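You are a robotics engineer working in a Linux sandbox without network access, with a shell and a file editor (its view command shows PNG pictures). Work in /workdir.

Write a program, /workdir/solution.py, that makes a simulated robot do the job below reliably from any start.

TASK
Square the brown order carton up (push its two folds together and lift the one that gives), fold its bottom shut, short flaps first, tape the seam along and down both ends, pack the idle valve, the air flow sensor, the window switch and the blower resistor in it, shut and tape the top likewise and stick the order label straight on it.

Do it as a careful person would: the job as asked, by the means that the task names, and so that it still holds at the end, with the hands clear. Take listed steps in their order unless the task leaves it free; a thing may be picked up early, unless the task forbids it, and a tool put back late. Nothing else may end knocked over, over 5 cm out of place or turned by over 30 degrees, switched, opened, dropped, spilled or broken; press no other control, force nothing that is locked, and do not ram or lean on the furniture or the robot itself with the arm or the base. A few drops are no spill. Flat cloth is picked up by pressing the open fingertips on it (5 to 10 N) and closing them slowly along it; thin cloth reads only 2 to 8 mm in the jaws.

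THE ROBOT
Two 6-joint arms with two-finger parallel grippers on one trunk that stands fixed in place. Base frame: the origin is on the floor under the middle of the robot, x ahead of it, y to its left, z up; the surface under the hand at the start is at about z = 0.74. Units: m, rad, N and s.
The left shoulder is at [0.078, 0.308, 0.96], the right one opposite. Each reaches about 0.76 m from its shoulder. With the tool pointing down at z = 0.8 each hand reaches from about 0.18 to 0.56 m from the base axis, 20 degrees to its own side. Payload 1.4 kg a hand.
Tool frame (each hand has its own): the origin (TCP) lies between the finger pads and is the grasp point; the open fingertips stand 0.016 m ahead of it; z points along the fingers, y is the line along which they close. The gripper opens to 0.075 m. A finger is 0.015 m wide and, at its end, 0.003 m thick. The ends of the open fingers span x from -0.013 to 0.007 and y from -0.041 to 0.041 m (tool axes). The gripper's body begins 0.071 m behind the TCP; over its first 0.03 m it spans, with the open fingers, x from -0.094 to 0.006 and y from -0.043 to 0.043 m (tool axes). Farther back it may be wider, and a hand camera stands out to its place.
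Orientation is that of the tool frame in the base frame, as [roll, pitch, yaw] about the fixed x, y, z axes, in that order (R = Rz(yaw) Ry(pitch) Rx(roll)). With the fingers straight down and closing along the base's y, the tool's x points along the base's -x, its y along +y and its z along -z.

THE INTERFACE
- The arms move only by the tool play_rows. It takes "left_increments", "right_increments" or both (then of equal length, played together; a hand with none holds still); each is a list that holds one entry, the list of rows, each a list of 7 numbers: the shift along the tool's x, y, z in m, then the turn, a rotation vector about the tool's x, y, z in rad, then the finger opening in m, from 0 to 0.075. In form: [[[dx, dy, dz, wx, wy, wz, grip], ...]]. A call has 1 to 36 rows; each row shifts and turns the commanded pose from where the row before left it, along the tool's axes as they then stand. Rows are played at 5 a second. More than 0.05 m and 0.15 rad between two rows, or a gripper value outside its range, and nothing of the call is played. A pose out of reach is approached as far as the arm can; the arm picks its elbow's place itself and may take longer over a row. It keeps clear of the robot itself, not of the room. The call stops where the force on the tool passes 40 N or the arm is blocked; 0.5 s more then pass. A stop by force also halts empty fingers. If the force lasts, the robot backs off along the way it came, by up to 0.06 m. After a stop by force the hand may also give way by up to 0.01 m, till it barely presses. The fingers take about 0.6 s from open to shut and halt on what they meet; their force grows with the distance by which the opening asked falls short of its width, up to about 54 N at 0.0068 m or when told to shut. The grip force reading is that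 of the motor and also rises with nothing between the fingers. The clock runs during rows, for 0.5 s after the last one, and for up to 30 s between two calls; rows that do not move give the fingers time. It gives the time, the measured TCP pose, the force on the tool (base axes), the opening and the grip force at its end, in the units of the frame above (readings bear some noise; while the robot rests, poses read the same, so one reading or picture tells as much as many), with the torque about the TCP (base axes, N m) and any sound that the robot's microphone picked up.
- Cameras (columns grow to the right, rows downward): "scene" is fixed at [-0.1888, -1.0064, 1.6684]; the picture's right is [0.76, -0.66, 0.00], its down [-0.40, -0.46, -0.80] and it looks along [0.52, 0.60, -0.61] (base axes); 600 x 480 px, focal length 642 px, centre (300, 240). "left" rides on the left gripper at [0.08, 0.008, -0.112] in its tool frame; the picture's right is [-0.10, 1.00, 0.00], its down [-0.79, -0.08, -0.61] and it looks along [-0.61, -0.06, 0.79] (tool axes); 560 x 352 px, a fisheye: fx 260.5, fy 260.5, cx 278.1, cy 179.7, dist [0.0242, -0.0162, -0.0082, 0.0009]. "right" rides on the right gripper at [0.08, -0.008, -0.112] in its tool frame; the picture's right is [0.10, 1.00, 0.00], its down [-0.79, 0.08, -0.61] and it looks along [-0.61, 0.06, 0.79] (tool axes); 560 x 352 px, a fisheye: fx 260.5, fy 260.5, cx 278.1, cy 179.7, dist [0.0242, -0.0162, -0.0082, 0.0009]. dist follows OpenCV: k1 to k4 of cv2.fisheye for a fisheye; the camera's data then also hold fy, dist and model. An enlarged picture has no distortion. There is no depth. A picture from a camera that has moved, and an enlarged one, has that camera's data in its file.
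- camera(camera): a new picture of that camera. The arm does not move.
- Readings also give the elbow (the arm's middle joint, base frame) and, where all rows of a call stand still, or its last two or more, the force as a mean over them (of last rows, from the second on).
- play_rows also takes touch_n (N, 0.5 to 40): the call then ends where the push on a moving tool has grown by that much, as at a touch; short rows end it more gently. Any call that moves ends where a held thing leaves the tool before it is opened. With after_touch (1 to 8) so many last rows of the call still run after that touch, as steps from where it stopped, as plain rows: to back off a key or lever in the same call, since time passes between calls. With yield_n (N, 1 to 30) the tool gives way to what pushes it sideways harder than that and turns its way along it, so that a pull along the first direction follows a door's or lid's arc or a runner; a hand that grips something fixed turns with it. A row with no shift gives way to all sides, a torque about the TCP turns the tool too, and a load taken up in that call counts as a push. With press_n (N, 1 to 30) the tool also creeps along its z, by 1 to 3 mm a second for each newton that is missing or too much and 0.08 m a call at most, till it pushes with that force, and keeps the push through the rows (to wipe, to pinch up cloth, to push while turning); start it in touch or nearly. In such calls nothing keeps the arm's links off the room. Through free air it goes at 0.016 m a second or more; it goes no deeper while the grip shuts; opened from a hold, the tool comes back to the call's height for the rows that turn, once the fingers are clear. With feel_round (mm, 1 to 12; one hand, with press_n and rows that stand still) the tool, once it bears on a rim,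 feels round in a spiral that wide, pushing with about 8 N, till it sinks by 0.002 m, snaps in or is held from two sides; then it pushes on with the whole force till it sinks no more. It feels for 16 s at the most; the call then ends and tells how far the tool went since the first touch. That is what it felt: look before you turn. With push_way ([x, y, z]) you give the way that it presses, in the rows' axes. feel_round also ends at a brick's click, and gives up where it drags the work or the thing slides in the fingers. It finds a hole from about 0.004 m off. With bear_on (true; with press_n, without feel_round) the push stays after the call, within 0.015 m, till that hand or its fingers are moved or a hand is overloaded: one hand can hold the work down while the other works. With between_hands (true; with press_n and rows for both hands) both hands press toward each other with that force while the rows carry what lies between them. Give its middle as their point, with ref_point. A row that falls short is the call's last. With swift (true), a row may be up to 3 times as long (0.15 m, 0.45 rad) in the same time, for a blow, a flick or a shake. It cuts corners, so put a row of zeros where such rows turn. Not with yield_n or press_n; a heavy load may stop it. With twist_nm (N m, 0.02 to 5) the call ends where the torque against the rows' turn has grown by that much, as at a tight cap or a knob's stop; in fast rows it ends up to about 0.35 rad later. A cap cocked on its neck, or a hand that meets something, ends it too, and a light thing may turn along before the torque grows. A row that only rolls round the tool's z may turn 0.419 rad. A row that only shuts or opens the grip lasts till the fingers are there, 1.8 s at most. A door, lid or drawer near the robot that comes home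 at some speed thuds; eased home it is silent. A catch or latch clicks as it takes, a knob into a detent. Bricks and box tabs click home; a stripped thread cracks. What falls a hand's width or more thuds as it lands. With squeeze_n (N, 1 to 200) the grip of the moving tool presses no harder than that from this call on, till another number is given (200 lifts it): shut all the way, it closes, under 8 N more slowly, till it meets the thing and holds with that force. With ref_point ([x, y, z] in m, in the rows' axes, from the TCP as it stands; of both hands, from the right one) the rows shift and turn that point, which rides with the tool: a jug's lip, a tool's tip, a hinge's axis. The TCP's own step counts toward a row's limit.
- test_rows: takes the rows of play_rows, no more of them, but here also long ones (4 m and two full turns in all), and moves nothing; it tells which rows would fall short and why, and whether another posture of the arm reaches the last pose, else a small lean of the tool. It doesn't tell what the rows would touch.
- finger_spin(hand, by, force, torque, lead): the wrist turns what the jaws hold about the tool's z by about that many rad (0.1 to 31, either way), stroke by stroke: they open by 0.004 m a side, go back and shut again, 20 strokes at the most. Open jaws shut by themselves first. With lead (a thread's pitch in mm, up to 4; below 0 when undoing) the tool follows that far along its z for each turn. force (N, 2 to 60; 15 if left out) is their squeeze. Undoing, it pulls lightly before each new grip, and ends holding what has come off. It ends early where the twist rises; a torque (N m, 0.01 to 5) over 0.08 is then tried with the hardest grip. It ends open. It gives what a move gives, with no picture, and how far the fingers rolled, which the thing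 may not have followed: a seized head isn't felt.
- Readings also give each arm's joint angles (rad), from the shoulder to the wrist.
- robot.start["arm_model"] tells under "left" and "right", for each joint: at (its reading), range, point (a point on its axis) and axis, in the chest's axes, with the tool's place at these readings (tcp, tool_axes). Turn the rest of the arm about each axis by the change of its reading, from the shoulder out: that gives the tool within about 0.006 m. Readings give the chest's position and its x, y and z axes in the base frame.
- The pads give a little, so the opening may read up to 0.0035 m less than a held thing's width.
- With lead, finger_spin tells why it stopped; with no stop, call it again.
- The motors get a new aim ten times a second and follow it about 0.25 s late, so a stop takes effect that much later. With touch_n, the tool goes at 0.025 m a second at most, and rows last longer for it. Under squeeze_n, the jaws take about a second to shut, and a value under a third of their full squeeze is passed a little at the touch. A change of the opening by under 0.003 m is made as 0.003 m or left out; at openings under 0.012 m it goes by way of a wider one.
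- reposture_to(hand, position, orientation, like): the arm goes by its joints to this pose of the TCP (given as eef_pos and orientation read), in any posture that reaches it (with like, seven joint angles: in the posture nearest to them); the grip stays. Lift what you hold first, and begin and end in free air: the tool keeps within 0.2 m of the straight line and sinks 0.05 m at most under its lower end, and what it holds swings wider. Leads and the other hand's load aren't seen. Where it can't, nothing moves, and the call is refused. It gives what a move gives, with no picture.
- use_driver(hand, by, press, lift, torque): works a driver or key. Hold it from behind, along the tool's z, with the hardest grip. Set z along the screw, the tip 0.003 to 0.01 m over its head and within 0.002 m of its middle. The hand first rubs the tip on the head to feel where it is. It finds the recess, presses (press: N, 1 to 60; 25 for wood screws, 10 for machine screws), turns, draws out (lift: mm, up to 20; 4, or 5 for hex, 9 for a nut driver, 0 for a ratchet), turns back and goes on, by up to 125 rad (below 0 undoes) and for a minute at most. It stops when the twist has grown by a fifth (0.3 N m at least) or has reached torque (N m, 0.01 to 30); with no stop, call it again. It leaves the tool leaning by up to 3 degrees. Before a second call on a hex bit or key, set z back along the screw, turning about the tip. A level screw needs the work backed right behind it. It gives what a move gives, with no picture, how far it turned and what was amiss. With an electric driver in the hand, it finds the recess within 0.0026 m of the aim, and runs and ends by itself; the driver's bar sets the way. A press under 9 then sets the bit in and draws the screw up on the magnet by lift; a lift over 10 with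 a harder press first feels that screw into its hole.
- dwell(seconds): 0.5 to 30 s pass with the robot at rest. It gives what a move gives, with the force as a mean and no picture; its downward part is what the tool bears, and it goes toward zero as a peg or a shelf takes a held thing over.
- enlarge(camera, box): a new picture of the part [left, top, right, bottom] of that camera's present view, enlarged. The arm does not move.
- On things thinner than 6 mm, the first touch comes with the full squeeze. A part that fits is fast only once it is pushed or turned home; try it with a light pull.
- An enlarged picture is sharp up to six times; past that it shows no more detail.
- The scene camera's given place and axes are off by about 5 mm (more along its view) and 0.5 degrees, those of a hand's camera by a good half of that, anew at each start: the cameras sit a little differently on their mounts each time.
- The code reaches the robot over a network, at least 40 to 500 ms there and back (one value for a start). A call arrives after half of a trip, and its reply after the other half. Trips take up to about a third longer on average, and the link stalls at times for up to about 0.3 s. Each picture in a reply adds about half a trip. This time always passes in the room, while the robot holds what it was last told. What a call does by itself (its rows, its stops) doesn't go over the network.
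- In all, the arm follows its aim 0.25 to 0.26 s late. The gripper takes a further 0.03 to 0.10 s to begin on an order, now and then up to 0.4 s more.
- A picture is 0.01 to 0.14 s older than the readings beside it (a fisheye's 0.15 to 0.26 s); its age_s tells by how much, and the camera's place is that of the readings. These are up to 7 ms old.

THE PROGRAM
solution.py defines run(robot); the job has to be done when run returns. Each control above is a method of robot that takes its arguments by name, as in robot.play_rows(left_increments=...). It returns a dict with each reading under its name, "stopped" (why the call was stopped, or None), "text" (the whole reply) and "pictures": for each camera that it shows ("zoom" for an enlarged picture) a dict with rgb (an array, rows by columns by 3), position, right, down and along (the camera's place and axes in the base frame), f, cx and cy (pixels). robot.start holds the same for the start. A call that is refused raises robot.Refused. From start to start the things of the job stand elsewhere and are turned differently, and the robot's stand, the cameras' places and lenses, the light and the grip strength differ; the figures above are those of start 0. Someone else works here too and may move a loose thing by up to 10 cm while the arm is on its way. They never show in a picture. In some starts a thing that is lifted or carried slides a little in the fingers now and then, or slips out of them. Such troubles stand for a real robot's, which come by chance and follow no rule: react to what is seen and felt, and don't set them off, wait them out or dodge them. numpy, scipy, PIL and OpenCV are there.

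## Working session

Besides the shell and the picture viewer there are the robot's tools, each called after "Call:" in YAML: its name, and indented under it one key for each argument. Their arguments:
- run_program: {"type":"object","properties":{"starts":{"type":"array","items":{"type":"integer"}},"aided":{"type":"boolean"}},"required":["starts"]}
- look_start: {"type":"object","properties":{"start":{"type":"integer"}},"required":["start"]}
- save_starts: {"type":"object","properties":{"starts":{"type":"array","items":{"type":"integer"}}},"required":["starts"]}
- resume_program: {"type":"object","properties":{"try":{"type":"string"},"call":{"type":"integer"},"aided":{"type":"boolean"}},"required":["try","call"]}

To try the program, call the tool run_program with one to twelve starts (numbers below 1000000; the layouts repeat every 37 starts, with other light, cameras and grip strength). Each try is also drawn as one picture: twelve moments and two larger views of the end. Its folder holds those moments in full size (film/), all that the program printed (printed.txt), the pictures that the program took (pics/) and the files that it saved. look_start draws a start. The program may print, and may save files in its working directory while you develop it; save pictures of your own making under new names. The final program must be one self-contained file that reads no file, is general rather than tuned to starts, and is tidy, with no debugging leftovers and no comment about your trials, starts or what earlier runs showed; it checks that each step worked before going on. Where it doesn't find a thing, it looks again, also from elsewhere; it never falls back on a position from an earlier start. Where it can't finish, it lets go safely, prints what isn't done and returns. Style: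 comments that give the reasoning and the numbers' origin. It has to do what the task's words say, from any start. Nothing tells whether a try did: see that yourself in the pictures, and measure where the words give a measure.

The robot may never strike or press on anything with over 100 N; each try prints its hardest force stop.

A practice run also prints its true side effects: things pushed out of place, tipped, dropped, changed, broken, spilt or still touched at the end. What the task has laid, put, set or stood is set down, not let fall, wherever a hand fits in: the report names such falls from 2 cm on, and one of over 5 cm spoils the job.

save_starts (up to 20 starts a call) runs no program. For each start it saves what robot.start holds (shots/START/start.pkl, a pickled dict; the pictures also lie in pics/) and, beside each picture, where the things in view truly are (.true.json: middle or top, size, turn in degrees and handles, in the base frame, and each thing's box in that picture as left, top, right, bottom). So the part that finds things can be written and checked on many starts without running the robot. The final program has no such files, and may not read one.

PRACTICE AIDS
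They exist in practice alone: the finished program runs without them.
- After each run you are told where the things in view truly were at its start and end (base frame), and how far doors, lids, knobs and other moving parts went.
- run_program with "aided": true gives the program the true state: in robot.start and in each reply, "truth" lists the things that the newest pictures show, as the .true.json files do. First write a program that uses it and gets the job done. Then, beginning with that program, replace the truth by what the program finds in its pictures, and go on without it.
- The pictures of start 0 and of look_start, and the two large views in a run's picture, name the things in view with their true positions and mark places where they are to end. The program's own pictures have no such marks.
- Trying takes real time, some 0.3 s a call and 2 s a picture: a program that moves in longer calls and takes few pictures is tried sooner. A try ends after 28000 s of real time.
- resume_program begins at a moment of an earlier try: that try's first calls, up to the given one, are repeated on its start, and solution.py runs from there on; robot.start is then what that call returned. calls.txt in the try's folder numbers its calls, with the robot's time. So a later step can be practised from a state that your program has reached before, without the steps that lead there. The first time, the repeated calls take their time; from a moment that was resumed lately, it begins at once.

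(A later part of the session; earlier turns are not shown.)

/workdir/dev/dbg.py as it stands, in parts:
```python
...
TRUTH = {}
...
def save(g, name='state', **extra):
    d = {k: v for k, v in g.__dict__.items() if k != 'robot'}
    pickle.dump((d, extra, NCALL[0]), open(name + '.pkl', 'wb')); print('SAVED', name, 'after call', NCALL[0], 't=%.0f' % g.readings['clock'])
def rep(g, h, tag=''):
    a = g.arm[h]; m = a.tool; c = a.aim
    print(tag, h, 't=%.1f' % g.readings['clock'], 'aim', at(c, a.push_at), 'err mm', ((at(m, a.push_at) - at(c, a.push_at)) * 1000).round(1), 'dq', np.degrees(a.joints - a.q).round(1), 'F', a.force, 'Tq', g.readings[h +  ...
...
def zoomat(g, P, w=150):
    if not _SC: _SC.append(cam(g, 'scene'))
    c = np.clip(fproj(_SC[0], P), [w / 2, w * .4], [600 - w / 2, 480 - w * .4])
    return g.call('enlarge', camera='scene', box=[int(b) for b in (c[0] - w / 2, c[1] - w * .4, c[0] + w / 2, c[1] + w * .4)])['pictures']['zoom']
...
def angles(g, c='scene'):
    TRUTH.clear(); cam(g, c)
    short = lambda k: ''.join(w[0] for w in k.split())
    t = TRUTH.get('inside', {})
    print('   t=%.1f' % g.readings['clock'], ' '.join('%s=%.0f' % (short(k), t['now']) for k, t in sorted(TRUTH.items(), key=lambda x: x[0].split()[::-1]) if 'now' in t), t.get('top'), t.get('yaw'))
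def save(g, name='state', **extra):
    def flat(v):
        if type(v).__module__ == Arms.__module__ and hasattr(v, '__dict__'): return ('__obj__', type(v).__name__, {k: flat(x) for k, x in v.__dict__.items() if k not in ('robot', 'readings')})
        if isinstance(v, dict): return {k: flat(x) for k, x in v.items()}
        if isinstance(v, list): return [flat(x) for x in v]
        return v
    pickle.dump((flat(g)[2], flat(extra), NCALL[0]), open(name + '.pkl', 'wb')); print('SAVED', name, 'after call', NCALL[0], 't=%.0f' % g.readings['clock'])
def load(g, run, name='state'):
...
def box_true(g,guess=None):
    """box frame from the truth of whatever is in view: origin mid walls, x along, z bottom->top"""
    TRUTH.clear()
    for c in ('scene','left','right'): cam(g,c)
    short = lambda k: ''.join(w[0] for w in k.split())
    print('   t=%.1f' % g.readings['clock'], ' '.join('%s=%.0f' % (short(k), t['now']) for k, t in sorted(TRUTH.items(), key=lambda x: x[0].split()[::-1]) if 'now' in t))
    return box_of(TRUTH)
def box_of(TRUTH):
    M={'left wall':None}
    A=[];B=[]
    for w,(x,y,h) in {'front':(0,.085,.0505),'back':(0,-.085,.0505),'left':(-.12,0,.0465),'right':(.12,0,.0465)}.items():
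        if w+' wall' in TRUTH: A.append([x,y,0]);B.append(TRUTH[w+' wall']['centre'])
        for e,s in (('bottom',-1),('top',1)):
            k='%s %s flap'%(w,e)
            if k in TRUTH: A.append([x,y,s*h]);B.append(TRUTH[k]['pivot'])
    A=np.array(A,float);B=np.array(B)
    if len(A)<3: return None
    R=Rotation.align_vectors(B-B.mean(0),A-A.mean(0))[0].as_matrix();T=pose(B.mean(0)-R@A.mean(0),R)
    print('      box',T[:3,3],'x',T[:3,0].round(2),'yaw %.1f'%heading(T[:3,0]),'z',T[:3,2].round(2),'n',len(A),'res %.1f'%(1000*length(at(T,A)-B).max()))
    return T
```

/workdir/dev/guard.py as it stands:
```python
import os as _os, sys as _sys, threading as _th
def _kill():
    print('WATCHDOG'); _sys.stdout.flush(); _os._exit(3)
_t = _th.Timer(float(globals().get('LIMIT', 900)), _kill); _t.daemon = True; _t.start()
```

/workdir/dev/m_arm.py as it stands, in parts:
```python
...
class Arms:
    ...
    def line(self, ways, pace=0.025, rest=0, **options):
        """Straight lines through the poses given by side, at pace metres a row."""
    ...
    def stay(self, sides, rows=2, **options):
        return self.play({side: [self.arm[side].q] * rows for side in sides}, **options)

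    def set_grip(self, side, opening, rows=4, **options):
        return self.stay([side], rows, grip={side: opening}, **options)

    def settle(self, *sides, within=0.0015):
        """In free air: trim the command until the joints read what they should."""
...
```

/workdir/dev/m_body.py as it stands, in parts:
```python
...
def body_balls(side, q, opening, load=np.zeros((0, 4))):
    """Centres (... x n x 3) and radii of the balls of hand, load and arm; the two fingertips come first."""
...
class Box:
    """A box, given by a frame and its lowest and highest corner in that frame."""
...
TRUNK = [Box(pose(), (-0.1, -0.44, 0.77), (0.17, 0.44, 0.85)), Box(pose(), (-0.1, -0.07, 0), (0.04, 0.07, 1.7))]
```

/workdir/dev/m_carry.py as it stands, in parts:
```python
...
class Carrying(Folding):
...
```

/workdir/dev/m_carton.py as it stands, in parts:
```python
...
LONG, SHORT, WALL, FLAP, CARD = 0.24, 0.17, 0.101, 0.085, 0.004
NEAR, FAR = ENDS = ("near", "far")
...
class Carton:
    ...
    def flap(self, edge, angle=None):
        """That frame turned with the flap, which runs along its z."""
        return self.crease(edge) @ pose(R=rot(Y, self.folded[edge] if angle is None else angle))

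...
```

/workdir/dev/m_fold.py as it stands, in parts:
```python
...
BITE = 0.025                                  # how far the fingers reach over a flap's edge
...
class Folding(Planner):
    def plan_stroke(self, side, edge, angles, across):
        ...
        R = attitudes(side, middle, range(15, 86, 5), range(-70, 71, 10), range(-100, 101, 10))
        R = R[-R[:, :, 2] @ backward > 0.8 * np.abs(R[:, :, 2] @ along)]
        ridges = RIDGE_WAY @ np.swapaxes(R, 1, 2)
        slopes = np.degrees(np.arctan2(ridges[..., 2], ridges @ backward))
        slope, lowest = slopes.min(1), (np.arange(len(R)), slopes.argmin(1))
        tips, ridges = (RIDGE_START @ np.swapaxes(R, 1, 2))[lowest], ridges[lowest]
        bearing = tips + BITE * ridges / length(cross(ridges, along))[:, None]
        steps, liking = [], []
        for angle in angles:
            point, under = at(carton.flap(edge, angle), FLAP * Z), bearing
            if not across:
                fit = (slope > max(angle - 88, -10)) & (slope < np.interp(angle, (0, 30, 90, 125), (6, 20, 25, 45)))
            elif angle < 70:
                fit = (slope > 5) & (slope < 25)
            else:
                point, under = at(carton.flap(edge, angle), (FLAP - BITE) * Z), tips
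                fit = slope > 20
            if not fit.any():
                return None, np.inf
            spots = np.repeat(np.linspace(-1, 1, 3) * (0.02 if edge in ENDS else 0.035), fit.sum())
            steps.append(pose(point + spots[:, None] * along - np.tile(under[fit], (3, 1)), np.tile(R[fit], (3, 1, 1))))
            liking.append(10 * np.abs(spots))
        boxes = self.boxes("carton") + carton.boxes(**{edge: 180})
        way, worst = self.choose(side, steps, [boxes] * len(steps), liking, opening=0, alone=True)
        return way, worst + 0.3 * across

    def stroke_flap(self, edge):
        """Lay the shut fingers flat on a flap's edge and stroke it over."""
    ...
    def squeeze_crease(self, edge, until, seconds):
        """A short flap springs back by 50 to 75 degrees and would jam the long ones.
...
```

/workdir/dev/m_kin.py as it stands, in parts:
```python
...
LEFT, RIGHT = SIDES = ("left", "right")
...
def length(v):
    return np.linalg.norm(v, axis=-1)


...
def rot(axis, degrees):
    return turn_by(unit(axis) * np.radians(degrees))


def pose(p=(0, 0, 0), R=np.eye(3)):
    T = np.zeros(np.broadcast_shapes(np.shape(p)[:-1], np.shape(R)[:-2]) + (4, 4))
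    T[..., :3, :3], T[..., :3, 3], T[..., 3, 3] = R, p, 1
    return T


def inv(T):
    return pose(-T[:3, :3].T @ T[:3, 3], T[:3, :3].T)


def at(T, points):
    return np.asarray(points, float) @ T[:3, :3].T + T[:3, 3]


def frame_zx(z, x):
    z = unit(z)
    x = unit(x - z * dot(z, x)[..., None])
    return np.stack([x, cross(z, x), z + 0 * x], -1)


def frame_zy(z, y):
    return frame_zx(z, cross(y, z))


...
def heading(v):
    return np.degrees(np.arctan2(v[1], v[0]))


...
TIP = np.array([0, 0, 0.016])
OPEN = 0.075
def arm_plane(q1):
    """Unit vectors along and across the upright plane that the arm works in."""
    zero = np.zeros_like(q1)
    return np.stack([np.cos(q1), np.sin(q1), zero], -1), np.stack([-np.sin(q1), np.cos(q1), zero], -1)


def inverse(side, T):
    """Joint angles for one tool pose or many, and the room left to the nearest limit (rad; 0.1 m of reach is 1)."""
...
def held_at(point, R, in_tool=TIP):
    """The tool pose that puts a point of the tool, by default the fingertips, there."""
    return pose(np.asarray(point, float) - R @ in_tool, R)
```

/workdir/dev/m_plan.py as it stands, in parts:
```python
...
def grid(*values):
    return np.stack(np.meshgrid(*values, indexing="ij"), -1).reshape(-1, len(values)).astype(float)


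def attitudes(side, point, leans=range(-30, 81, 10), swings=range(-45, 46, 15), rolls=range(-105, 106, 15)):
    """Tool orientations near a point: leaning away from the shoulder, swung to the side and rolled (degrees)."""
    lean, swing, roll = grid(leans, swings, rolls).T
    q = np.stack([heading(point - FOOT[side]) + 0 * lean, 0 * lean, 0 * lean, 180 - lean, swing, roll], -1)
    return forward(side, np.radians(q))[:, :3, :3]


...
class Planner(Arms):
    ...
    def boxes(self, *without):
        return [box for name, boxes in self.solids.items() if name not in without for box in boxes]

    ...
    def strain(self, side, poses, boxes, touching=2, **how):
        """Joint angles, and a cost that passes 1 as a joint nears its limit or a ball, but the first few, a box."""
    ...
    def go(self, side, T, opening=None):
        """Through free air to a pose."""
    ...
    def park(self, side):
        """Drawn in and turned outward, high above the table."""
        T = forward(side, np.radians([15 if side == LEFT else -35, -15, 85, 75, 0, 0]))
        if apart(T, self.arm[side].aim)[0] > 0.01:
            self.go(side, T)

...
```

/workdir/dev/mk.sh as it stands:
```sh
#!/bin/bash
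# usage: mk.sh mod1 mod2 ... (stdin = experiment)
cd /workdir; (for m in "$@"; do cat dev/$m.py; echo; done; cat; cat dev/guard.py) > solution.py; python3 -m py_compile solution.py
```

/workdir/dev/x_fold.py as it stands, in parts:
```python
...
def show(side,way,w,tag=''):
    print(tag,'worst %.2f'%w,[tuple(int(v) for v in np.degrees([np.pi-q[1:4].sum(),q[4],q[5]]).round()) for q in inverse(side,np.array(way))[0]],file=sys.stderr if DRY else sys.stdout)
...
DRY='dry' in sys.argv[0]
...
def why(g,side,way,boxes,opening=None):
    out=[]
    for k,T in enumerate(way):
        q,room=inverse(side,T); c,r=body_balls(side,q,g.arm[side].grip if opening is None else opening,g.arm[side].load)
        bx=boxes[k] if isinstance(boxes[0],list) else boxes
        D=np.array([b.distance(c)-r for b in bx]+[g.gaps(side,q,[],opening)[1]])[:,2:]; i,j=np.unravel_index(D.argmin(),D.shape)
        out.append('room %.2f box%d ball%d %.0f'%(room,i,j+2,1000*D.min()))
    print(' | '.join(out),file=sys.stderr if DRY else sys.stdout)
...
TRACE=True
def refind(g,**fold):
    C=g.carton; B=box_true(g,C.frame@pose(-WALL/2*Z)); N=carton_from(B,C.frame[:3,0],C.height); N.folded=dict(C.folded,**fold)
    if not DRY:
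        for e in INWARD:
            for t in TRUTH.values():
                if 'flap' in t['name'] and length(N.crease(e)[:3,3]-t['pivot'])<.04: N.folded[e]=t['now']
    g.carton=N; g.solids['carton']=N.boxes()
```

```bash
cd /workdir && cat > dev/p.sh <<'E'
#!/bin/bash
cd /workdir; d=${D:-$(ls -d runs/* | sort -V | tail -1)}; cat $d/printed.txt
E
chmod +x dev/p.sh; dev/p.sh | sed -E 's/ [a-z]tf=-?[0-9]+//g; s/ [br]w=[0-9]+//g; s/ x \[.*yaw/ yaw/; s/ z \[.*//' | head -52
```

```text
left[9] worst 0.00 [(52, -35, 24), (60, 8, -5)]
   t=160.2 bbf=0 fbf=0 lbf=-0 rbf=0 lw=87
      box [ 0.5035 -0.2065  0.8774] yaw -51.2
SAVED placed after call 139 t=160
right[0.1   inf 0.03 0.5 ] worst 0.00 [(24, -74, 39), (28, -71, 39), (30, -68, 42), (32, -65, 44), (31, -63, 50), (27, -63, 49), (28, -51, 43), (25, -40, 40)]
   0 err [-2.  2. -5.]   t=173.6 bbf=0 fbf=0 lbf=1 rbf=0 lw=87 [0.501, -0.203, 0.922] -50.0
   15 err [-3.  4. -5.]   t=175.1 bbf=0 fbf=0 lbf=14 rbf=0 lw=87 [0.502, -0.203, 0.922] -50.0
   30 err [-2.  3. -5.]   t=176.6 bbf=0 fbf=0 lbf=30 rbf=0 lw=87 [0.502, -0.203, 0.922] -50.0
   50 err [-2.  1. -5.]   t=178.2 bbf=0 fbf=0 lbf=51 rbf=0 lw=87 [0.501, -0.203, 0.922] -50.0
   70 err [-3.  0. -9.]   t=179.8 bbf=0 fbf=-1 lbf=74 rbf=0 lw=88 [0.5, -0.202, 0.922] -51.0
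   88 err [ -5.   2. -10.]   t=181.2 bbf=0 fbf=-1 lbf=93 rbf=0 lw=88 [0.499, -0.202, 0.922] -51.0
   106 err [-5.  2. -7.]   t=183.4 bbf=0 fbf=-1 lbf=109 rbf=0 lw=88 [0.499, -0.202, 0.922] -51.0
   120 err [-6.  2. -5.]   t=185.5 bbf=0 fbf=-1 lbf=121 rbf=0 lw=88 [0.499, -0.202, 0.922] -51.0
   t=189.4 bbf=0 fbf=-1 lbf=65 rbf=0 lw=88
      box [ 0.4997 -0.201   0.8773] yaw -52.0
right[8.87 3.37] worst 0.00 [(11, -3, -11), (10, 2, -12), (10, 2, -13), (10, 2, -12), (9, 7, -12)]
   160 err [-3. -0. -3.]   t=204.6 bbf=0 fbf=-1 lbf=154 lw=88 [0.491, -0.194, 0.922] -53.0
   t=209.0 bbf=0 fbf=-1 lbf=93 rbf=0 lw=88
      box [ 0.4882 -0.1909  0.8773] yaw -55.7
right[   inf 118.96   3.63   0.36] worst 0.00 [(24, -13, -94), (23, -14, -92), (23, -15, -89), (17, -14, -86), (12, -14, -85), (12, -14, -84), (12, -14, -85), (12, -13, -85)]
   0 err [-8.  3. -2.]   t=215.0 bbf=0 fbf=-1 lbf=93 rbf=-0 [0.487, -0.188, 0.922] -55.0
   15 err [-5.  0. -2.]   t=216.3 bbf=0 fbf=-1 lbf=93 rbf=11 [0.487, -0.188, 0.922] -55.0
   30 err [-4.  1.  0.]   t=217.6 bbf=0 fbf=-1 lbf=93 rbf=26 lw=88 [0.488, -0.187, 0.922] -55.0
   50 err [ -8.   6. -12.]   t=219.1 bbf=0 fbf=-1 lbf=93 rbf=55 lw=88 [0.484, -0.182, 0.922] -55.0
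   70 err [-4.  1. -6.]   t=220.5 bbf=0 fbf=-1 lbf=90 rbf=57 [0.469, -0.158, 0.922] -55.0
   88 err [ 4. -4.  1.]   t=221.8 bbf=0 fbf=-1 lbf=90 rbf=62 [0.465, -0.152, 0.922] -55.0
   106 err [13. -5. 15.]   t=223.1 bbf=0 fbf=-1 lbf=90 rbf=65 [0.465, -0.151, 0.922] -55.0
   120 err [15. -4. 24.]   t=224.2 bbf=0 fbf=-1 lbf=90 rbf=68 [0.466, -0.151, 0.922] -55.0
   t=227.1 bbf=0 fbf=-1 lbf=88 rbf=36
      box [ 0.4448 -0.133   0.8773] yaw -56.2
right[471.99   3.43] worst 0.00 [(16, 2, -25), (13, 7, -27), (14, 6, -25), (14, 7, -25), (16, 2, -26)]
   160 err [-9.  5.  1.]   t=242.4 bbf=0 fbf=-1 lbf=87 rbf=53 [0.452, -0.149, 0.923] -54.0
   t=247.6 bbf=0 fbf=-1 lbf=87 rbf=36 lw=88
      box [ 0.453  -0.1495  0.8773] yaw -55.1
SAVED short after call 202 t=248
right[0.05 0.74 0.    inf] worst 0.00 [(70, 9, -50), (70, 8, -49), (65, 7, -48), (65, 6, -48), (60, 5, -47), (55, 6, -47)]
   0 err [-6.  4. -8.]   t=254.9 bbf=0 fbf=3 lbf=88 rbf=36 lw=88 [0.451, -0.147, 0.922] -54.0
   15 err [-5.  2. -9.]   t=256.4 bbf=0 fbf=4 lbf=88 rbf=36 lw=88 [0.469, -0.137, 0.922] -55.0
   30 err [-4.  2. -2.]   t=257.7 bbf=0 fbf=4 lbf=88 rbf=36 lw=88 [0.488, -0.125, 0.921] -55.0
   50 err [ 5.  4. 19.]   t=259.1 bbf=0 fbf=4 lbf=88 rbf=36 lw=88 [0.515, -0.11, 0.921] -55.0
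   70 err [15. 10. 46.]   t=260.6 bbf=0 fbf=4 lbf=88 rbf=36 lw=88 [0.538, -0.095, 0.92] -55.0
   88 err [29. 16. 71.]   t=262.1 bbf=0 fbf=4 lbf=88 rbf=36 lw=88 [0.553, -0.086, 0.919] -54.0
   t=264.4 bbf=0 fbf=0 lbf=88 rbf=36 lw=88
      box [ 0.5277 -0.1141  0.8772] yaw -59.4
right[2.75 0.75  inf 0.32] worst 0.00 [(43, -24, -96), (38, -23, -95), (33, -23, -95), (28, -22, -95), (24, -13, -93), (24, -13, -93)]
   0 err [-7.  2. -9.]   t=272.2 bbf=0 fbf=0 lbf=88 rbf=36 lw=88 [0.528, -0.111, 0.922] -59.0
   15 err [-4.  2. -6.]   t=273.4 bbf=3 fbf=0 lbf=88 rbf=36 lw=90 [0.519, -0.119, 0.922] -60.0
   30 err [2. 7. 4.]   t=274.7 bbf=4 fbf=0 lbf=88 rbf=36 lw=92 [0.512, -0.126, 0.922] -62.0
   50 err [12. 13. 25.]   t=276.2 bbf=4 fbf=0 lbf=88 rbf=36 lw=92 [0.501, -0.131, 0.922] -62.0
   70 err [27. -8. 47.]   t=278.3 bbf=4 fbf=0 lbf=88 rbf=36 lw=92 [0.484, -0.128, 0.922] -59.0
   88 err [33. -4. 66.]   t=279.6 bbf=4 fbf=0 lbf=88 rbf=36 lw=92 [0.486, -0.126, 0.922] -58.0
   t=282.1 bbf=1 fbf=0 lbf=88 rbf=36 lw=88
```

```bash
cd /workdir && python3 - <<'E'
s=open('/workdir/dev/m_fold.py').read()
a=s.index('        for angle in angles:\n            point, under');b=s.index('        boxes = self.boxes("carton") + carton.boxes(**{edge: 180})\n        way, worst')
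s=s[:a]+'''        for angle in angles:
            point, under = at(carton.flap(edge, angle), FLAP * Z), bearing
            if not across:
                off = slope - np.interp(angle, (0, 30, 70, 90, 120), (0, 8, 10, 14, 40))
            elif angle < 80:
                off = slope - 8
            else:
                point, under = at(carton.flap(edge, angle), (FLAP - BITE) * Z), tips
                off = np.minimum(slope - 20, 0)
            fit = np.abs(off) < 9
            if not fit.any():
                return None, np.inf
            spots = np.repeat(np.linspace(-1, 1, 3) * (0.02 if edge in ENDS else 0.035), fit.sum())
            steps.append(pose(point + spots[:, None] * along - np.tile(under[fit], (3, 1)), np.tile(R[fit], (3, 1, 1))))
            liking.append(10 * np.abs(spots) + np.tile(off[fit] / 12, 3) ** 2)
'''+s[b:]
open('/workdir/dev/m_fold.py','w').write(s)
E
cat > tmp/run.py <<'E'
def run(robot):
    global TRACE
    g=Carrying(robot); e=load(g,'045_start12','placed'); R=g.arm['right']; L=g.arm['left']; TRACE=False
    g.stroke_flap(NEAR); refind(g,near=62)
    g.squeeze_crease(NEAR,160,3); refind(g,near=90); TRACE=True
    g.stroke_flap(FAR); refind(g,far=60)
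    g.squeeze_crease(FAR,160,3); refind(g,far=90); save(g,'short')
    g.stroke_flap(RIGHT); refind(g,right=46)
    g.stroke_flap(LEFT); refind(g,left=46); g.park(LEFT); g.park(RIGHT); save(g,'long')
E
python3 - <<'E'
s=open('/workdir/dev/dbg.py').read()
s=s.replace("if 'now' in t), t.get('top')","if 'now' in t and abs(t['now'])>2.5 and 'wall' not in k), t.get('top')").replace("if 'now' in t))\n    return box_of","if 'now' in t and abs(t['now'])>2.5 and k not in ('back wall','right wall')),end='')\n    return box_of")
s=s.replace("print('      box',T[:3,3],'x',T[:3,0].round(2),'yaw %.1f'%heading(T[:3,0]),'z',T[:3,2].round(2),'n',len(A),'res %.1f'%(1000*length(at(T,A)-B).max()))","print('  box',T[:3,3].round(3),'yaw %.1f'%heading(T[:3,0]),'z',T[:3,2].round(2))")
open('/workdir/dev/dbg.py','w').write(s)
E
dev/mk.sh $(cat dev/mods) < tmp/run.py; time python3 dev/dry.py 2>&1 | tail -18
```

```text
left[0.16  inf 0.19 0.53] worst 0.00 [(75, 3, 39), (75, 2, 29), (75, 1, 20), (75, 1, 20), (75, 1, 20), (70, 1, 20), (60, 0, 10), (50, 0, 10)]
right[9.35 3.37] worst 0.00 [(11, -3, -12), (10, 2, -13), (10, 2, -14), (10, 2, -14), (8, 7, -14)]
right[   inf 128.5  113.68   0.46] worst 0.00 [(32, -25, -91), (31, -27, -89), (29, -28, -86), (28, -29, -84), (22, -28, -81), (22, -16, -85), (17, -15, -86), (12, -13, -86)]
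right[1062.31    3.95] worst 0.00 [(25, 0, -39), (19, 9, -39), (15, 13, -39), (19, 9, -39), (18, 9, -40)]
right[0.29 5.75 0.01  inf] worst 0.00 [(59, 59, 16), (62, 55, 10), (65, 52, 3), (66, 50, 4), (61, 48, 5), (56, 47, 4)]
left[1.05 6.1   inf 4.51] worst 0.00 [(76, -62, -5), (71, -59, 5), (66, -57, 5), (67, -56, -6), (62, -54, -7), (58, -53, 3)]
dry ok

real	0m4.707s
user	0m4.690s
sys	0m0.151s
```

Call:
resume_program:
  try: "045_start12"
  call: 139
  aided: true

```text
start 12: the program ran to its end; ended at 293 s after 90 calls; force stops 0; side effects: none; picture: runs/046_start12/film.png
truly, at the start (base frame, m): idle valve middle [0.483, 0.214, 0.759], turned 80.0 degrees; brown order carton inside top [0.418, 0.004, 0.829], turned -80.0 degrees; air flow sensor middle [0.234, 0.353, 0.754], turned 81.0 degrees; window switch middle [0.346, 0.389, 0.756], turned 45.0 degrees; blower resistor middle [0.275, 0.27, 0.756], turned 174.0 degrees; order label middle [0.566, 0.279, 0.816], turned -80.0 degrees; brown order carton front bottom flap middle [0.37, -0.005, 0.743], turned to 0.0 degrees (shut 90.0, open 0.0); brown order carton left bottom flap middle [0.367, 0.03, 0.749], turned to 0.0 degrees (shut 90.0, open 0.0); brown order carton back bottom flap middle [0.4, -0.172, 0.752], turned to 0.0 degrees (shut 90.0, open 0.0); brown order carton left wall middle [0.456, 0.046, 0.749], turned to 2.0 degrees (shut 90.0, open 0.0); brown order carton right bottom flap middle [0.41, -0.206, 0.746], turned to -0.0 degrees (shut 90.0, open 0.0); brown order carton back wall middle [0.492, -0.155, 0.752], turned to 178.0 degrees (shut 90.0, open 0.0); brown order carton right wall middle [0.498, -0.19, 0.746], turned to 2.0 degrees (shut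 90.0, open 0.0); brown order carton left top flap middle [0.544, 0.062, 0.749], turned to 0.0 degrees (shut 90.0, open 0.0); brown order carton front top flap middle [0.554, 0.028, 0.743], turned to 0.0 degrees (shut 90.0, open 0.0); label feeder middle [0.592, 0.284, 0.778], turned -80.0 degrees
truly, at the end (base frame, m): brown order carton middle [0.4, -0.21, 0.877], turned -46.0 degrees; idle valve middle [0.483, 0.223, 0.759], turned 93.0 degrees; brown order carton inside top [0.462, -0.15, 0.922], turned -46.0 degrees; air flow sensor middle [0.234, 0.353, 0.754], turned 81.0 degrees; window switch middle [0.346, 0.389, 0.756], turned 45.0 degrees; blower resistor middle [0.275, 0.27, 0.756], turned 174.0 degrees; order label middle [0.566, 0.28, 0.816], turned -80.0 degrees; brown order carton front bottom flap middle [0.423, -0.189, 0.958], turned to 45.8 degrees (shut 90.0, open 0.0); brown order carton right bottom flap middle [0.519, -0.206, 0.925], turned to 88.6 degrees (shut 90.0, open 0.0); brown order carton left bottom flap middle [0.408, -0.094, 0.925], turned to 89.0 degrees (shut 90.0, open 0.0); brown order carton right wall middle [0.548, -0.238, 0.877], turned to 89.3 degrees (shut 90.0, open 0.0); brown order carton front top flap middle [0.401, -0.21, 0.783], turned to 1.1 degrees (shut 90.0, open 0.0); brown order carton back bottom flap middle [0.506, -0.11, 0.96], turned to 41.4 degrees (shut 90.0, open 0.0)
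truly, parts that move: brown order carton front bottom flap turns from 90 (shut) to 0 (open) degrees: 0 at the start, -1.5 to 90.3 on the way, 45.8 at the end; brown order carton left bottom flap turns from 90 (shut) to 0 (open) degrees: 0 at the start, 0 to 153.6 on the way, 89 at the end; brown order carton back bottom flap turns from 90 (shut) to 0 (open) degrees: 0 at the start, 0 to 82.7 on the way, 41.4 at the end; brown order carton left wall turns from 90 (shut) to 0 (open) degrees: 2 at the start, 2 to 94.9 on the way, 89.3 at the end; brown order carton right bottom flap turns from 90 (shut) to 0 (open) degrees: -0 at the start, -0.7 to 155.2 on the way, 88.6 at the end; brown order carton back wall turns from 90 (shut) to 0 (open) degrees: 178 at the start, 85.1 to 178 on the way, 90.7 at the end; brown order carton right wall turns from 90 (shut) to 0 (open) degrees: 2 at the start, 2 to 94.9 on the way, 89.3 at the end; brown order carton left top flap turns from 90 (shut) to 0 (open) degrees: 0 at the start, 0 to 1.2 on the way, 0.9 at the end
 lbf=95 [0.471, -0.165, 0.922] -55.0
   15 err [-6. -0. -5.]   t=216.6 lbf=95 rbf=12 [0.471, -0.165, 0.922] -55.0
   30 err [-6.  0. -4.]   t=217.9 lbf=95 rbf=27 [0.471, -0.165, 0.922] -55.0
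   50 err [-7.  3. -5.]   t=219.4 lbf=95 rbf=50 [0.471, -0.165, 0.922] -55.0
   70 err [ -5.   3. -10.]   t=220.9 lbf=95 rbf=75 [0.475, -0.166, 0.922] -56.0
   88 err [-3. -1. -4.]   t=223.0 lbf=89 rbf=90 [0.474, -0.167, 0.922] -56.0
   106 err [-4. -0. -3.]   t=224.3 lbf=89 rbf=104 [0.474, -0.167, 0.922] -56.0
   120 err [-5.  1. -2.]   t=225.5 lbf=89 rbf=118 [0.474, -0.167, 0.922] -56.0
   t=229.0 lbf=89 rbf=61 lw=88  box [ 0.476 -0.17   0.877] yaw -56.2 z [-0. -0. -1.]
right[723.48   3.55] worst 0.00 [(18, -2, -29), (13, 8, -31), (13, 8, -30), (13, 8, -30), (15, 3, -31)]
   160 err [-4.  5. -2.]   t=242.8 lbf=89 rbf=155 [0.473, -0.171, 0.922] -54.0
   t=247.6 lbf=89 rbf=89 lw=88  box [ 0.478 -0.181  0.877] yaw -52.5 z [-0. -0. -1.]
SAVED short after call 193 t=248
right[0.13 4.78 0.02  inf] worst 0.00 [(58, 60, 15), (62, 57, 9), (64, 53, 2), (65, 51, 4), (61, 49, 4), (55, 48, 3)]
   0 err [-6.  3. -5.]   t=254.9 lbf=89 rbf=89 [0.477, -0.179, 0.922] -52.0
   15 err [-6.  3. -4.]   t=257.0 fbf=12 lbf=89 rbf=89 [0.481, -0.176, 0.922] -52.0
   30 err [-5.  3. -5.]   t=258.9 fbf=30 lbf=89 rbf=89 [0.478, -0.178, 0.922] -52.0
   50 err [ -6.   2. -12.]   t=260.3 fbf=57 lbf=89 rbf=88 ftf=5 [0.472, -0.183, 0.922] -52.0
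   70 err [ -9.   1. -17.]   t=262.0 fbf=79 lbf=89 rbf=89 ftf=6 [0.471, -0.183, 0.922] -52.0
   88 err [-7.  2. -7.]   t=263.5 fbf=90 lbf=90 rbf=90 btf=3 [0.475, -0.181, 0.922] -52.0
   t=265.8 fbf=46 lbf=89 rbf=89 lw=88  box [ 0.472 -0.184  0.877] yaw -53.0 z [-0. -0. -1.]
left[0.81 5.25  inf 5.16] worst 0.00 [(76, -62, -6), (71, -59, 5), (59, -58, -3), (56, -55, -4), (51, -54, -5), (47, -53, 4)]
   0 err [-8. -2. 10.]   t=276.4 fbf=46 lbf=89 rbf=89 [0.47, -0.181, 0.922] -52.0
   15 err [-1.  1. 10.]   t=277.9 bbf=9 fbf=46 lbf=89 rbf=89 [0.469, -0.182, 0.922] -52.0
   30 err [14. -3. 15.]   t=280.8 bbf=9 fbf=46 lbf=89 rbf=89 [0.455, -0.181, 0.922] -52.0
   50 err [10. -6. 22.]   t=282.2 bbf=35 fbf=46 lbf=89 rbf=89 [0.459, -0.178, 0.922] -52.0
   70 err [4. 1. 5.]   t=283.7 bbf=71 fbf=46 lbf=89 rbf=89 btf=3 [0.464, -0.148, 0.924] -44.0
   88 err [-3.  6. 17.]   t=285.2 bbf=83 fbf=46 lbf=89 rbf=89 btf=3 [0.457, -0.144, 0.929] -45.0
   t=287.8 bbf=41 fbf=46 lbf=89 rbf=89 lw=89  box [ 0.463 -0.15   0.877] yaw -46.0 z [ 0. -0. -1.]
SAVED long after call 229 t=293
```

```bash
cd /workdir && dev/p.sh | head -8
```

```text
left[0.16  inf 0.19 0.53] worst 0.00 [(75, 3, 39), (75, 2, 29), (75, 1, 20), (75, 1, 20), (75, 1, 20), (70, 1, 20), (60, 0, 10), (50, 0, 10)]
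   t=181.9 lbf=68 lw=88  box [ 0.482 -0.179  0.877] yaw -52.6 z [-0. -0. -1.]
right[6.57 3.37] worst 0.00 [(10, -4, -6), (10, 1, -7), (10, 1, -8), (10, 1, -8), (9, 6, -7)]
   t=207.1 lbf=95 lw=88  box [ 0.471 -0.168  0.877] yaw -56.5 z [-0. -0. -1.]
right[ inf 3.52 2.93 0.36] worst 0.00 [(31, -26, -90), (30, -27, -87), (29, -29, -85), (27, -30, -81), (21, -29, -79), (21, -17, -83), (16, -15, -84), (12, -14, -85)]
   0 err [-8.  1. -6.]   t=215.3 lbf=95 [0.471, -0.165, 0.922] -55.0
   15 err [-6. -0. -5.]   t=216.6 lbf=95 rbf=12 [0.471, -0.165, 0.922] -55.0
   30 err [-6.  0. -4.]   t=217.9 lbf=95 rbf=27 [0.471, -0.165, 0.922] -55.0
```

```bash
cd /workdir && cat > dev/m_tape.py <<'E'

# ------------------------------------------------------------------ the tape gun
# Its frame lies amid it as it lies on its side: x towards the nose, z up. It rolls towards its -y.

GUN_HALF, GUN_WEIGHT, GUN_BALANCE = 0.029, 4.2, np.array([0.01, 0, 0])
ROLLER, ROLLER_RADIUS = np.array([0.141, -0.05, 0.003]), 0.0125
ROLL, ROLL_RADIUS, HUB_RADIUS = np.array([0.036, 0.0085, 0]), 0.054, 0.037
HANDLE_Y = -0.0175
GUN_BALLS = np.array([[*(ROLLER + z * Z), ROLLER_RADIUS] for z in (0.013, -0.013)] + [[0.1, -0.025, 0, 0.025], [*ROLL, 0.058]]
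                     + [[x, HANDLE_Y, 0, 0.018] for x in (-0.04, -0.075, -0.11, -0.14)])
ROLLING = 7.0                                 # N; the tape takes from about 4 N on


def gun_grip(slant, rolled):
    """The tool in the gun's frame: on the handle, slant degrees to it, and if rolled with the camera towards the nose."""
    return pose((-0.052, HANDLE_Y, -0.003), frame_zy(rot(Y, slant) @ X, -Y if rolled else Y))


def gun_at(along, height, lean):
    """The gun in the carton's frame, its roller over the seam, its handle leaning towards the near end."""
    R = frame_zx(-Y, rot(Y, -lean) @ -Z)
    return held_at((along, 0, height), R, ROLLER)


def gun_boxes(gun):
    return [Box(gun, (-0.02, -0.063, -GUN_HALF), (0.154, 0.063, GUN_HALF)), Box(gun, (-0.154, -0.03, -0.016), (-0.02, -0.005, 0.016))]


class Taping(Carrying):

    def take_gun(self, grip):
        arm, T = self.arm[RIGHT], self.gun @ grip
        self.go(RIGHT, T @ pose(-0.06 * Z), 0.06)
        self.line({RIGHT: T}, pace=0.012)
        self.settle(RIGHT)
        self.set_grip(RIGHT, 0, 6, squeeze_n=200)
        self.gun_hold, into_tool = grip, inv(grip)
        arm.weight, arm.weight_at, arm.push_at = GUN_WEIGHT, at(into_tool, GUN_BALANCE), at(into_tool, ROLLER)
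        arm.load = np.c_[at(into_tool, GUN_BALLS[:, :3]), GUN_BALLS[:, 3]]
        self.solids.pop("gun", None)
        self.line({RIGHT: pose(0.03 * Z) @ T}, pace=0.012)

    def lay_gun(self, place):
        arm, T = self.arm[RIGHT], place @ self.gun_hold
        self.go(RIGHT, pose(0.025 * Z) @ T)
        self.settle(RIGHT)
        self.line({RIGHT: T}, pace=0.006)
        arm.weight, arm.push_at, arm.load = 0, TIP, arm.load[:0]
        self.stay([RIGHT])
        self.set_grip(RIGHT, 0.06)
        self.line({RIGHT: T @ pose(-0.06 * Z)})
        self.gun, self.solids["gun"] = place, gun_boxes(place)

    def holding_pose(self, options, opening, gun_poses, lift):
        """The easiest of these poses for the left hand that leaves room for the gun."""
        carton, gunner = self.carton, self.arm[RIGHT]
        boxes = self.boxes("carton") + carton.boxes(left=90, right=90)
        q, cost = self.strain(LEFT, options, boxes, touching=4, opening=opening, alone=True)
        cost += self.strain(LEFT, pose(lift * Z) @ options, boxes, touching=4, opening=opening, alone=True)[1]
        into_tool = inv(self.gun_hold)
        balls, sizes = body_balls(RIGHT, inverse(RIGHT, np.array(gun_poses))[0], 0.022, np.c_[at(into_tool, GUN_BALLS[:, :3]), GUN_BALLS[:, 3]])
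        good = np.argsort(cost)[:300]
        centres, radii = body_balls(LEFT, q[good], opening)
        free = (cdist(centres.reshape(-1, 3), balls.reshape(-1, 3)) - np.tile(sizes, len(balls))).min(1).reshape(len(good), -1) - radii
        cost = cost[good] + (np.maximum(0.04 - free.min(1), 0) / 0.025) ** 3 + (1 + options[good, 2, 2])
        print('hold', cost.min(), free.min(1)[cost.argmin()], file=sys.stderr if DRY else sys.stdout)
        return options[good[cost.argmin()]]

    def hold_flaps(self, gun_poses):
        """One finger of the open left hand on each long flap."""
        carton = self.carton
        along, skew, lean, turned = grid((-0.08, -0.06, -0.04), range(-40, 41, 10), range(-30, 61, 5), (1, -1)).T
        way = arm_plane(np.radians(skew))
        lean = np.radians(lean)[:, None]
        R = frame_zy(np.sin(lean) * way[0] - np.cos(lean) * Z, turned[:, None] * way[1])
        T = self.holding_pose(carton.frame @ held_at(along[:, None] * X + 0.005 * Z, R), OPEN, gun_poses, 0.075)
        self.go(LEFT, pose(0.075 * Z) @ T, OPEN)
        self.settle(LEFT)
        self.line({LEFT: T}, pace=0.008, push={LEFT: -12 * Z})
        self.stay([LEFT], 4, push={LEFT: -20 * Z})

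    def hold_beside(self, gun_poses):
        """The shut left hand on the left flap, near its wall."""
        spots = at(self.carton.frame, grid((-0.06, -0.02, 0.02), (0.055, 0.065), [CARD / 2]))
        options = np.concatenate([held_at(spot, attitudes(LEFT, spot, range(10, 61, 5), rolls=range(-90, 91, 30))) for spot in spots])
        T = self.holding_pose(options, 0, gun_poses, 0.025)
        self.line({LEFT: pose(0.03 * Z) @ self.arm[LEFT].aim}, pace=0.006, push={LEFT: 0 * Z})
        self.go(LEFT, pose(0.025 * Z) @ T, 0)
        self.line({LEFT: T}, pace=0.006)
        self.stay([LEFT], 5, push={LEFT: -20 * Z})
E
cat > dev/x_gun.py <<'E'
E
cat > tmp/run.py <<'E'
def run(robot):
    g=Taping(robot); e=load(g,'046_start12','long'); R=g.arm['right']; L=g.arm['left']
    g.gun=pose([.554,-.42,.77],rot(Z,20)); g.solids['gun']=gun_boxes(g.gun)
    g.take_gun(gun_grip(75,False)); g.lay_gun(pose([.42,-.5,.77],rot(Z,50)))
    angles(g,'right'); t=TRUTH.get('red tape gun'); print(t)
    if not DRY: g.gun=pose(t['centre'],rot(Z,t['yaw']))
    g.take_gun(gun_grip(75,True)); rep(g,RIGHT); H=g.gun_hold
    P=lambda x,z,a: g.carton.frame@gun_at(x,z,a)@H
    ST=[(.16,-.045,0),(.135,-.045,0),(.135,0,5),(.11,.0145,15),(.04,.0145,20),(-.03,.0145,25),(-.115,.0145,40),(-.135,0,52),(-.135,-.05,52)]
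    way=[P(*s) for s in ST]; show(RIGHT,way,0); why(g,RIGHT,way,TRUNK)
    g.hold_flaps(way[:5]); refind(g,left=90,right=90); rep(g,LEFT)
    g.go(RIGHT,P(*ST[0])); g.settle(RIGHT); save(g,'gun'); ev=g.carton.frame[:3,0]
    def look(x,z):
        rep(g,RIGHT); angles(g); zoomat(g,at(g.carton.frame,(x,0,z)),170)
    g.line({RIGHT:P(*ST[1])},pace=.005); g.stay([RIGHT],5,push={RIGHT:-6*ev}); look(.12,-.02)
    g.line({RIGHT:P(.135,-.012,5)},pace=.004); look(.12,-.02)
    g.line({RIGHT:[P(.14,0,8)]},pace=.003,push={RIGHT:0*Z});g.line({RIGHT:[P(.138,.025,12),P(.112,.028,15),P(.112,.0145,15)]},pace=.008);g.stay([RIGHT],4,push={RIGHT:-7*Z}); look(.12,-.02)
    g.line({RIGHT:P(*ST[4])},pace=.006); look(.08,0); save(g,'half')
    g.hold_beside([P(*s) for s in ST[4:]]); refind(g); ev=g.carton.frame[:3,0]
    g.line({RIGHT:[P(*s) for s in ST[5:7]]},pace=.008); look(-.08,0); save(g,'corner')
    g.line({RIGHT:P(-.12,.025,42)},pace=.003,push={RIGHT:0*Z}); g.line({RIGHT:[P(-.145,.022,52),P(-.148,-.014,52),P(-.135,-.014,52)]},pace=.008); g.stay([RIGHT],5,push={RIGHT:6*ev}); look(-.12,0)
    for z in (-.03,-.045,-.06): g.line({RIGHT:P(-.135,z,52)},pace=.004); look(-.12,-.02)
    save(g,'down')
    for a in (42,32,20):
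        g.line({RIGHT:P(-.135-(42-a)*.0006,-.055,a)},pace=.01,push={RIGHT:4*ev}); look(-.12,-.02)
E
echo 'm_kin m_arm m_body m_plan m_carton m_fold m_carry m_tape dbg x_fold' > dev/mods; dev/mk.sh $(cat dev/mods) < tmp/run.py; time python3 dev/dry.py 2>&1 | tail -18
```

```text
 worst 0.00 [(65, 53, -21), (66, 51, -19), (67, 48, -22), (71, 38, -27), (75, 24, -27), (76, 6, -27), (77, -30, -34), (77, -44, -44), (77, -44, -44)]
room 0.62 box0 ball36 62 | room 0.65 box0 ball36 62 | room 0.70 box0 ball36 62 | room 0.87 box0 ball36 62 | room 1.11 box0 ball36 62 | room 0.97 box0 ball36 62 | room 0.88 box0 ball36 62 | room 0.77 box1 ball29 24 | room 0.66 box1 ball29 24
hold 0.2339555568825541 0.04278787300255486
hold 0.7733111143603333 0.020793162486526073
dry ok

real	0m1.531s
user	0m1.570s
sys	0m0.096s
```

Call:
resume_program:
  try: "046_start12"
  call: 229
  aided: true

```text
start 12: the program ran to its end; ended at 399 s after 82 calls; force stops 0; side effects: wj carton back bottom is still touched; wj tape gun is still touched; picture: runs/047_start12/film.png
truly, at the start (base frame, m): idle valve middle [0.483, 0.214, 0.759], turned 80.0 degrees; brown order carton inside top [0.418, 0.004, 0.829], turned -80.0 degrees; air flow sensor middle [0.234, 0.353, 0.754], turned 81.0 degrees; window switch middle [0.346, 0.389, 0.756], turned 45.0 degrees; blower resistor middle [0.275, 0.27, 0.756], turned 174.0 degrees; order label middle [0.566, 0.279, 0.816], turned -80.0 degrees; brown order carton front bottom flap middle [0.37, -0.005, 0.743], turned to 0.0 degrees (shut 90.0, open 0.0); brown order carton left bottom flap middle [0.367, 0.03, 0.749], turned to 0.0 degrees (shut 90.0, open 0.0); brown order carton back bottom flap middle [0.4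, -0.172, 0.752], turned to 0.0 degrees (shut 90.0, open 0.0); brown order carton left wall middle [0.456, 0.046, 0.749], turned to 2.0 degrees (shut 90.0, open 0.0); brown order carton right bottom flap middle [0.41, -0.206, 0.746], turned to -0.0 degrees (shut 90.0, open 0.0); brown order carton back wall middle [0.492, -0.155, 0.752], turned to 178.0 degrees (shut 90.0, open 0.0); brown order carton right wall middle [0.498, -0.19, 0.746], turned to 2.0 degrees (shut 90.0, open 0.0); brown order carton left top flap middle [0.544, 0.062, 0.749], turned to 0.0 degrees (shut 90.0, open 0.0); brown order carton front top flap middle [0.554, 0.028, 0.743], turned to 0.0 degrees (shut 90.0, open 0.0); label feeder middle [0.592, 0.284, 0.778], turned -80.0 degrees
truly, at the end (base frame, m): brown order carton middle [0.408, -0.218, 0.877], turned -44.0 degrees; idle valve middle [0.483, 0.223, 0.759], turned 93.0 degrees; brown order carton inside top [0.468, -0.156, 0.922], turned -44.0 degrees; air flow sensor middle [0.234, 0.353, 0.754], turned 81.0 degrees; window switch middle [0.346, 0.389, 0.756], turned 45.0 degrees; blower resistor middle [0.275, 0.27, 0.756], turned 174.0 degrees; order label middle [0.566, 0.28, 0.816], turned -80.0 degrees; brown order carton left bottom flap middle [0.411, -0.098, 0.924], turned to 90.0 degrees (shut 90.0, open 0.0); red tape gun middle [0.353, -0.054, 1.067], turned -44.0 degrees; brown order carton back bottom flap middle [0.494, -0.121, 0.928], turned to 90.3 degrees (shut 90.0, open 0.0); brown order carton back wall middle [0.524, -0.09, 0.877], turned to 87.9 degrees (shut 90.0, open 0.0); brown order carton left wall middle [0.379, -0.069, 0.877], turned to 92.1 degrees (shut 90.0, open 0.0); brown order carton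 front bottom flap middle [0.425, -0.201, 0.963], turned to 35.2 degrees (shut 90.0, open 0.0); brown order carton right bottom flap middle [0.521, -0.21, 0.924], turned to 90.0 degrees (shut 90.0, open 0.0); brown order carton back top flap middle [0.522, -0.092, 0.783], turned to 3.9 degrees (shut 90.0, open 0.0); brown order carton left top flap middle [0.379, -0.069, 0.787], turned to 0.8 degrees (shut 90.0, open 0.0)
truly, parts that move: brown order carton front bottom flap turns from 90 (shut) to 0 (open) degrees: 0 at the start, -0.2 to 90.3 on the way, 35.2 at the end; brown order carton left bottom flap turns from 90 (shut) to 0 (open) degrees: 0 at the start, 0 to 153.6 on the way, 90 at the end; brown order carton back bottom flap turns from 90 (shut) to 0 (open) degrees: 0 at the start, 0 to 90.3 on the way, 90.3 at the end; brown order carton left wall turns from 90 (shut) to 0 (open) degrees: 2 at the start, 2 to 92.1 on the way, 92.1 at the end; brown order carton right bottom flap turns from 90 (shut) to 0 (open) degrees: -0 at the start, -0.7 to 155.2 on the way, 90 at the end; brown order carton back wall turns from 90 (shut) to 0 (open) degrees: 178 at the start, 87.9 to 178 on the way, 87.9 at the end; brown order carton right wall turns from 90 (shut) to 0 (open) degrees: 2 at the start, 2 to 92.1 on the way, 88.9 at the end; brown order carton left top flap turns from 90 (shut) to 0 (open) degrees: 0 at the start, 0 to 1.2 on the way, 0.8 at the end
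  0.  -0.1  1.3 -0.3 -1.3] F [ 3.7 -0.5  2.4] Tq [0.0, -0.06, 0.01] gap 0.0218 58.5
   t=362.6 bbf=90 fbf=56 lbf=90 rbf=90 btf=-5 ftf=8 None None
 right t=366.4 aim [ 0.4836 -0.1864  0.9421] err mm [-4.1 -2.2 -3.8] dq [-0.1  0.4 -0.6  1.7  0.6 -0.9] F [5.9 0.2 4.2] Tq [0.0, -0.14, 0.13] gap 0.0218 58.2
   t=366.4 bbf=90 fbf=35 lbf=95 rbf=90 ftf=3 None None
SAVED half after call 278 t=366
hold 0.5277666406557271 0.025136789902951505
   t=374.4 bbf=90 fbf=35 lbf=90 rbf=90 ftf=3 lw=89  box [ 0.458 -0.155  0.877] yaw -44.8 z [-0.  0. -1.]
   >> [286] heard: snap
 right t=380.9 aim [ 0.3764 -0.0744  0.9422] err mm [-4.8 -4.6 -4.4] dq [-0.2 -0.1 -0.5  2.6  0.9  0.5] F [ 0.4 -0.3  3. ] Tq [-0.26, -0.17, 0.05] gap 0.0218 58.2
   t=380.9 bbf=90 fbf=35 lbf=90 rbf=90 [0.457, -0.154, 0.922] -44.0
SAVED corner after call 288 t=381
 right t=387.8 aim [ 0.3622 -0.0603  0.9137] err mm [ 5.6 -2.7  9.5] dq [-0.4  0.1 -1.1  0.6 -0.1 -1.6] F [-2.2  8.7 -3.7] Tq [0.71, 0.58, 0.09] gap 0.0218 58.4
   t=387.8 bbf=90 fbf=35 lbf=90 rbf=90 [0.458, -0.156, 0.922] -44.0
 right t=389.4 aim [ 0.3622 -0.0603  0.8977] err mm [ 9.5 -3.5 21.7] dq [-0.4 -0.5 -2.   1.3 -0.2 -3.4] F [-5.7  3.6  3.4] Tq [0.25, 0.86, -0.23] gap 0.0218 58.1
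   t=389.4 bbf=90 fbf=35 lbf=90 rbf=90 [0.465, -0.159, 0.922] -44.0
 right t=390.9 aim [ 0.3622 -0.0603  0.8827] err mm [15.3  0.8 36.6] dq [-0.2 -1.2 -2.4 -0.3 -0.1 -5.9] F [-6.4  3.8  4.9] Tq [-0.1, 0.69, -0.28] gap 0.0218 58.3
   t=390.9 bbf=90 fbf=35 lbf=90 rbf=90 btf=3 [0.468, -0.157, 0.922] -44.0
 right t=392.7 aim [ 0.3622 -0.0603  0.8677] err mm [20.5  6.2 50.7] dq [ 0.  -1.4 -2.9 -2.1 -0.3 -8.3] F [-7.9  3.7  7.9] Tq [-0.31, 0.43, -0.4] gap 0.0218 57.6
   t=392.7 bbf=90 fbf=35 lbf=90 rbf=90 btf=4 [0.468, -0.156, 0.922] -44.0
SAVED down after call 302 t=393
 right t=394.6 aim [ 0.3622 -0.0603  0.8727] err mm [20.   7.7 48.8] dq [ 0.7 -1.5 -2.8 -3.  -2.2 -5.9] F [-7.8  2.4  0.9] Tq [-0.12, 0.35, -0.35] gap 0.0218 58.0
   t=394.6 bbf=90 fbf=35 lbf=90 rbf=90 btf=4 [0.468, -0.156, 0.922] -44.0
 right t=396.4 aim [ 0.358  -0.0561  0.8727] err mm [27.2  5.  51.6] dq [ 0.5 -1.9 -2.4 -3.6 -2.9 -5.3] F [-6.8  1.5  0.3] Tq [-0.1, 0.59, -0.31] gap 0.0218 58.2
   t=396.4 bbf=90 fbf=35 lbf=90 rbf=90 btf=4 [0.469, -0.156, 0.922] -44.0
 right t=398.4 aim [ 0.3529 -0.051   0.8727] err mm [37.3  4.6 54.4] dq [-0.  -1.9 -2.7 -3.9 -3.1 -4.3] F [-5.   1.1 -0.4] Tq [0.0, 0.63, -0.2] gap 0.0218 57.8
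   t=398.4 bbf=90 fbf=35 lbf=90 rbf=90 btf=4 [0.469, -0.156, 0.922] -44.0
```

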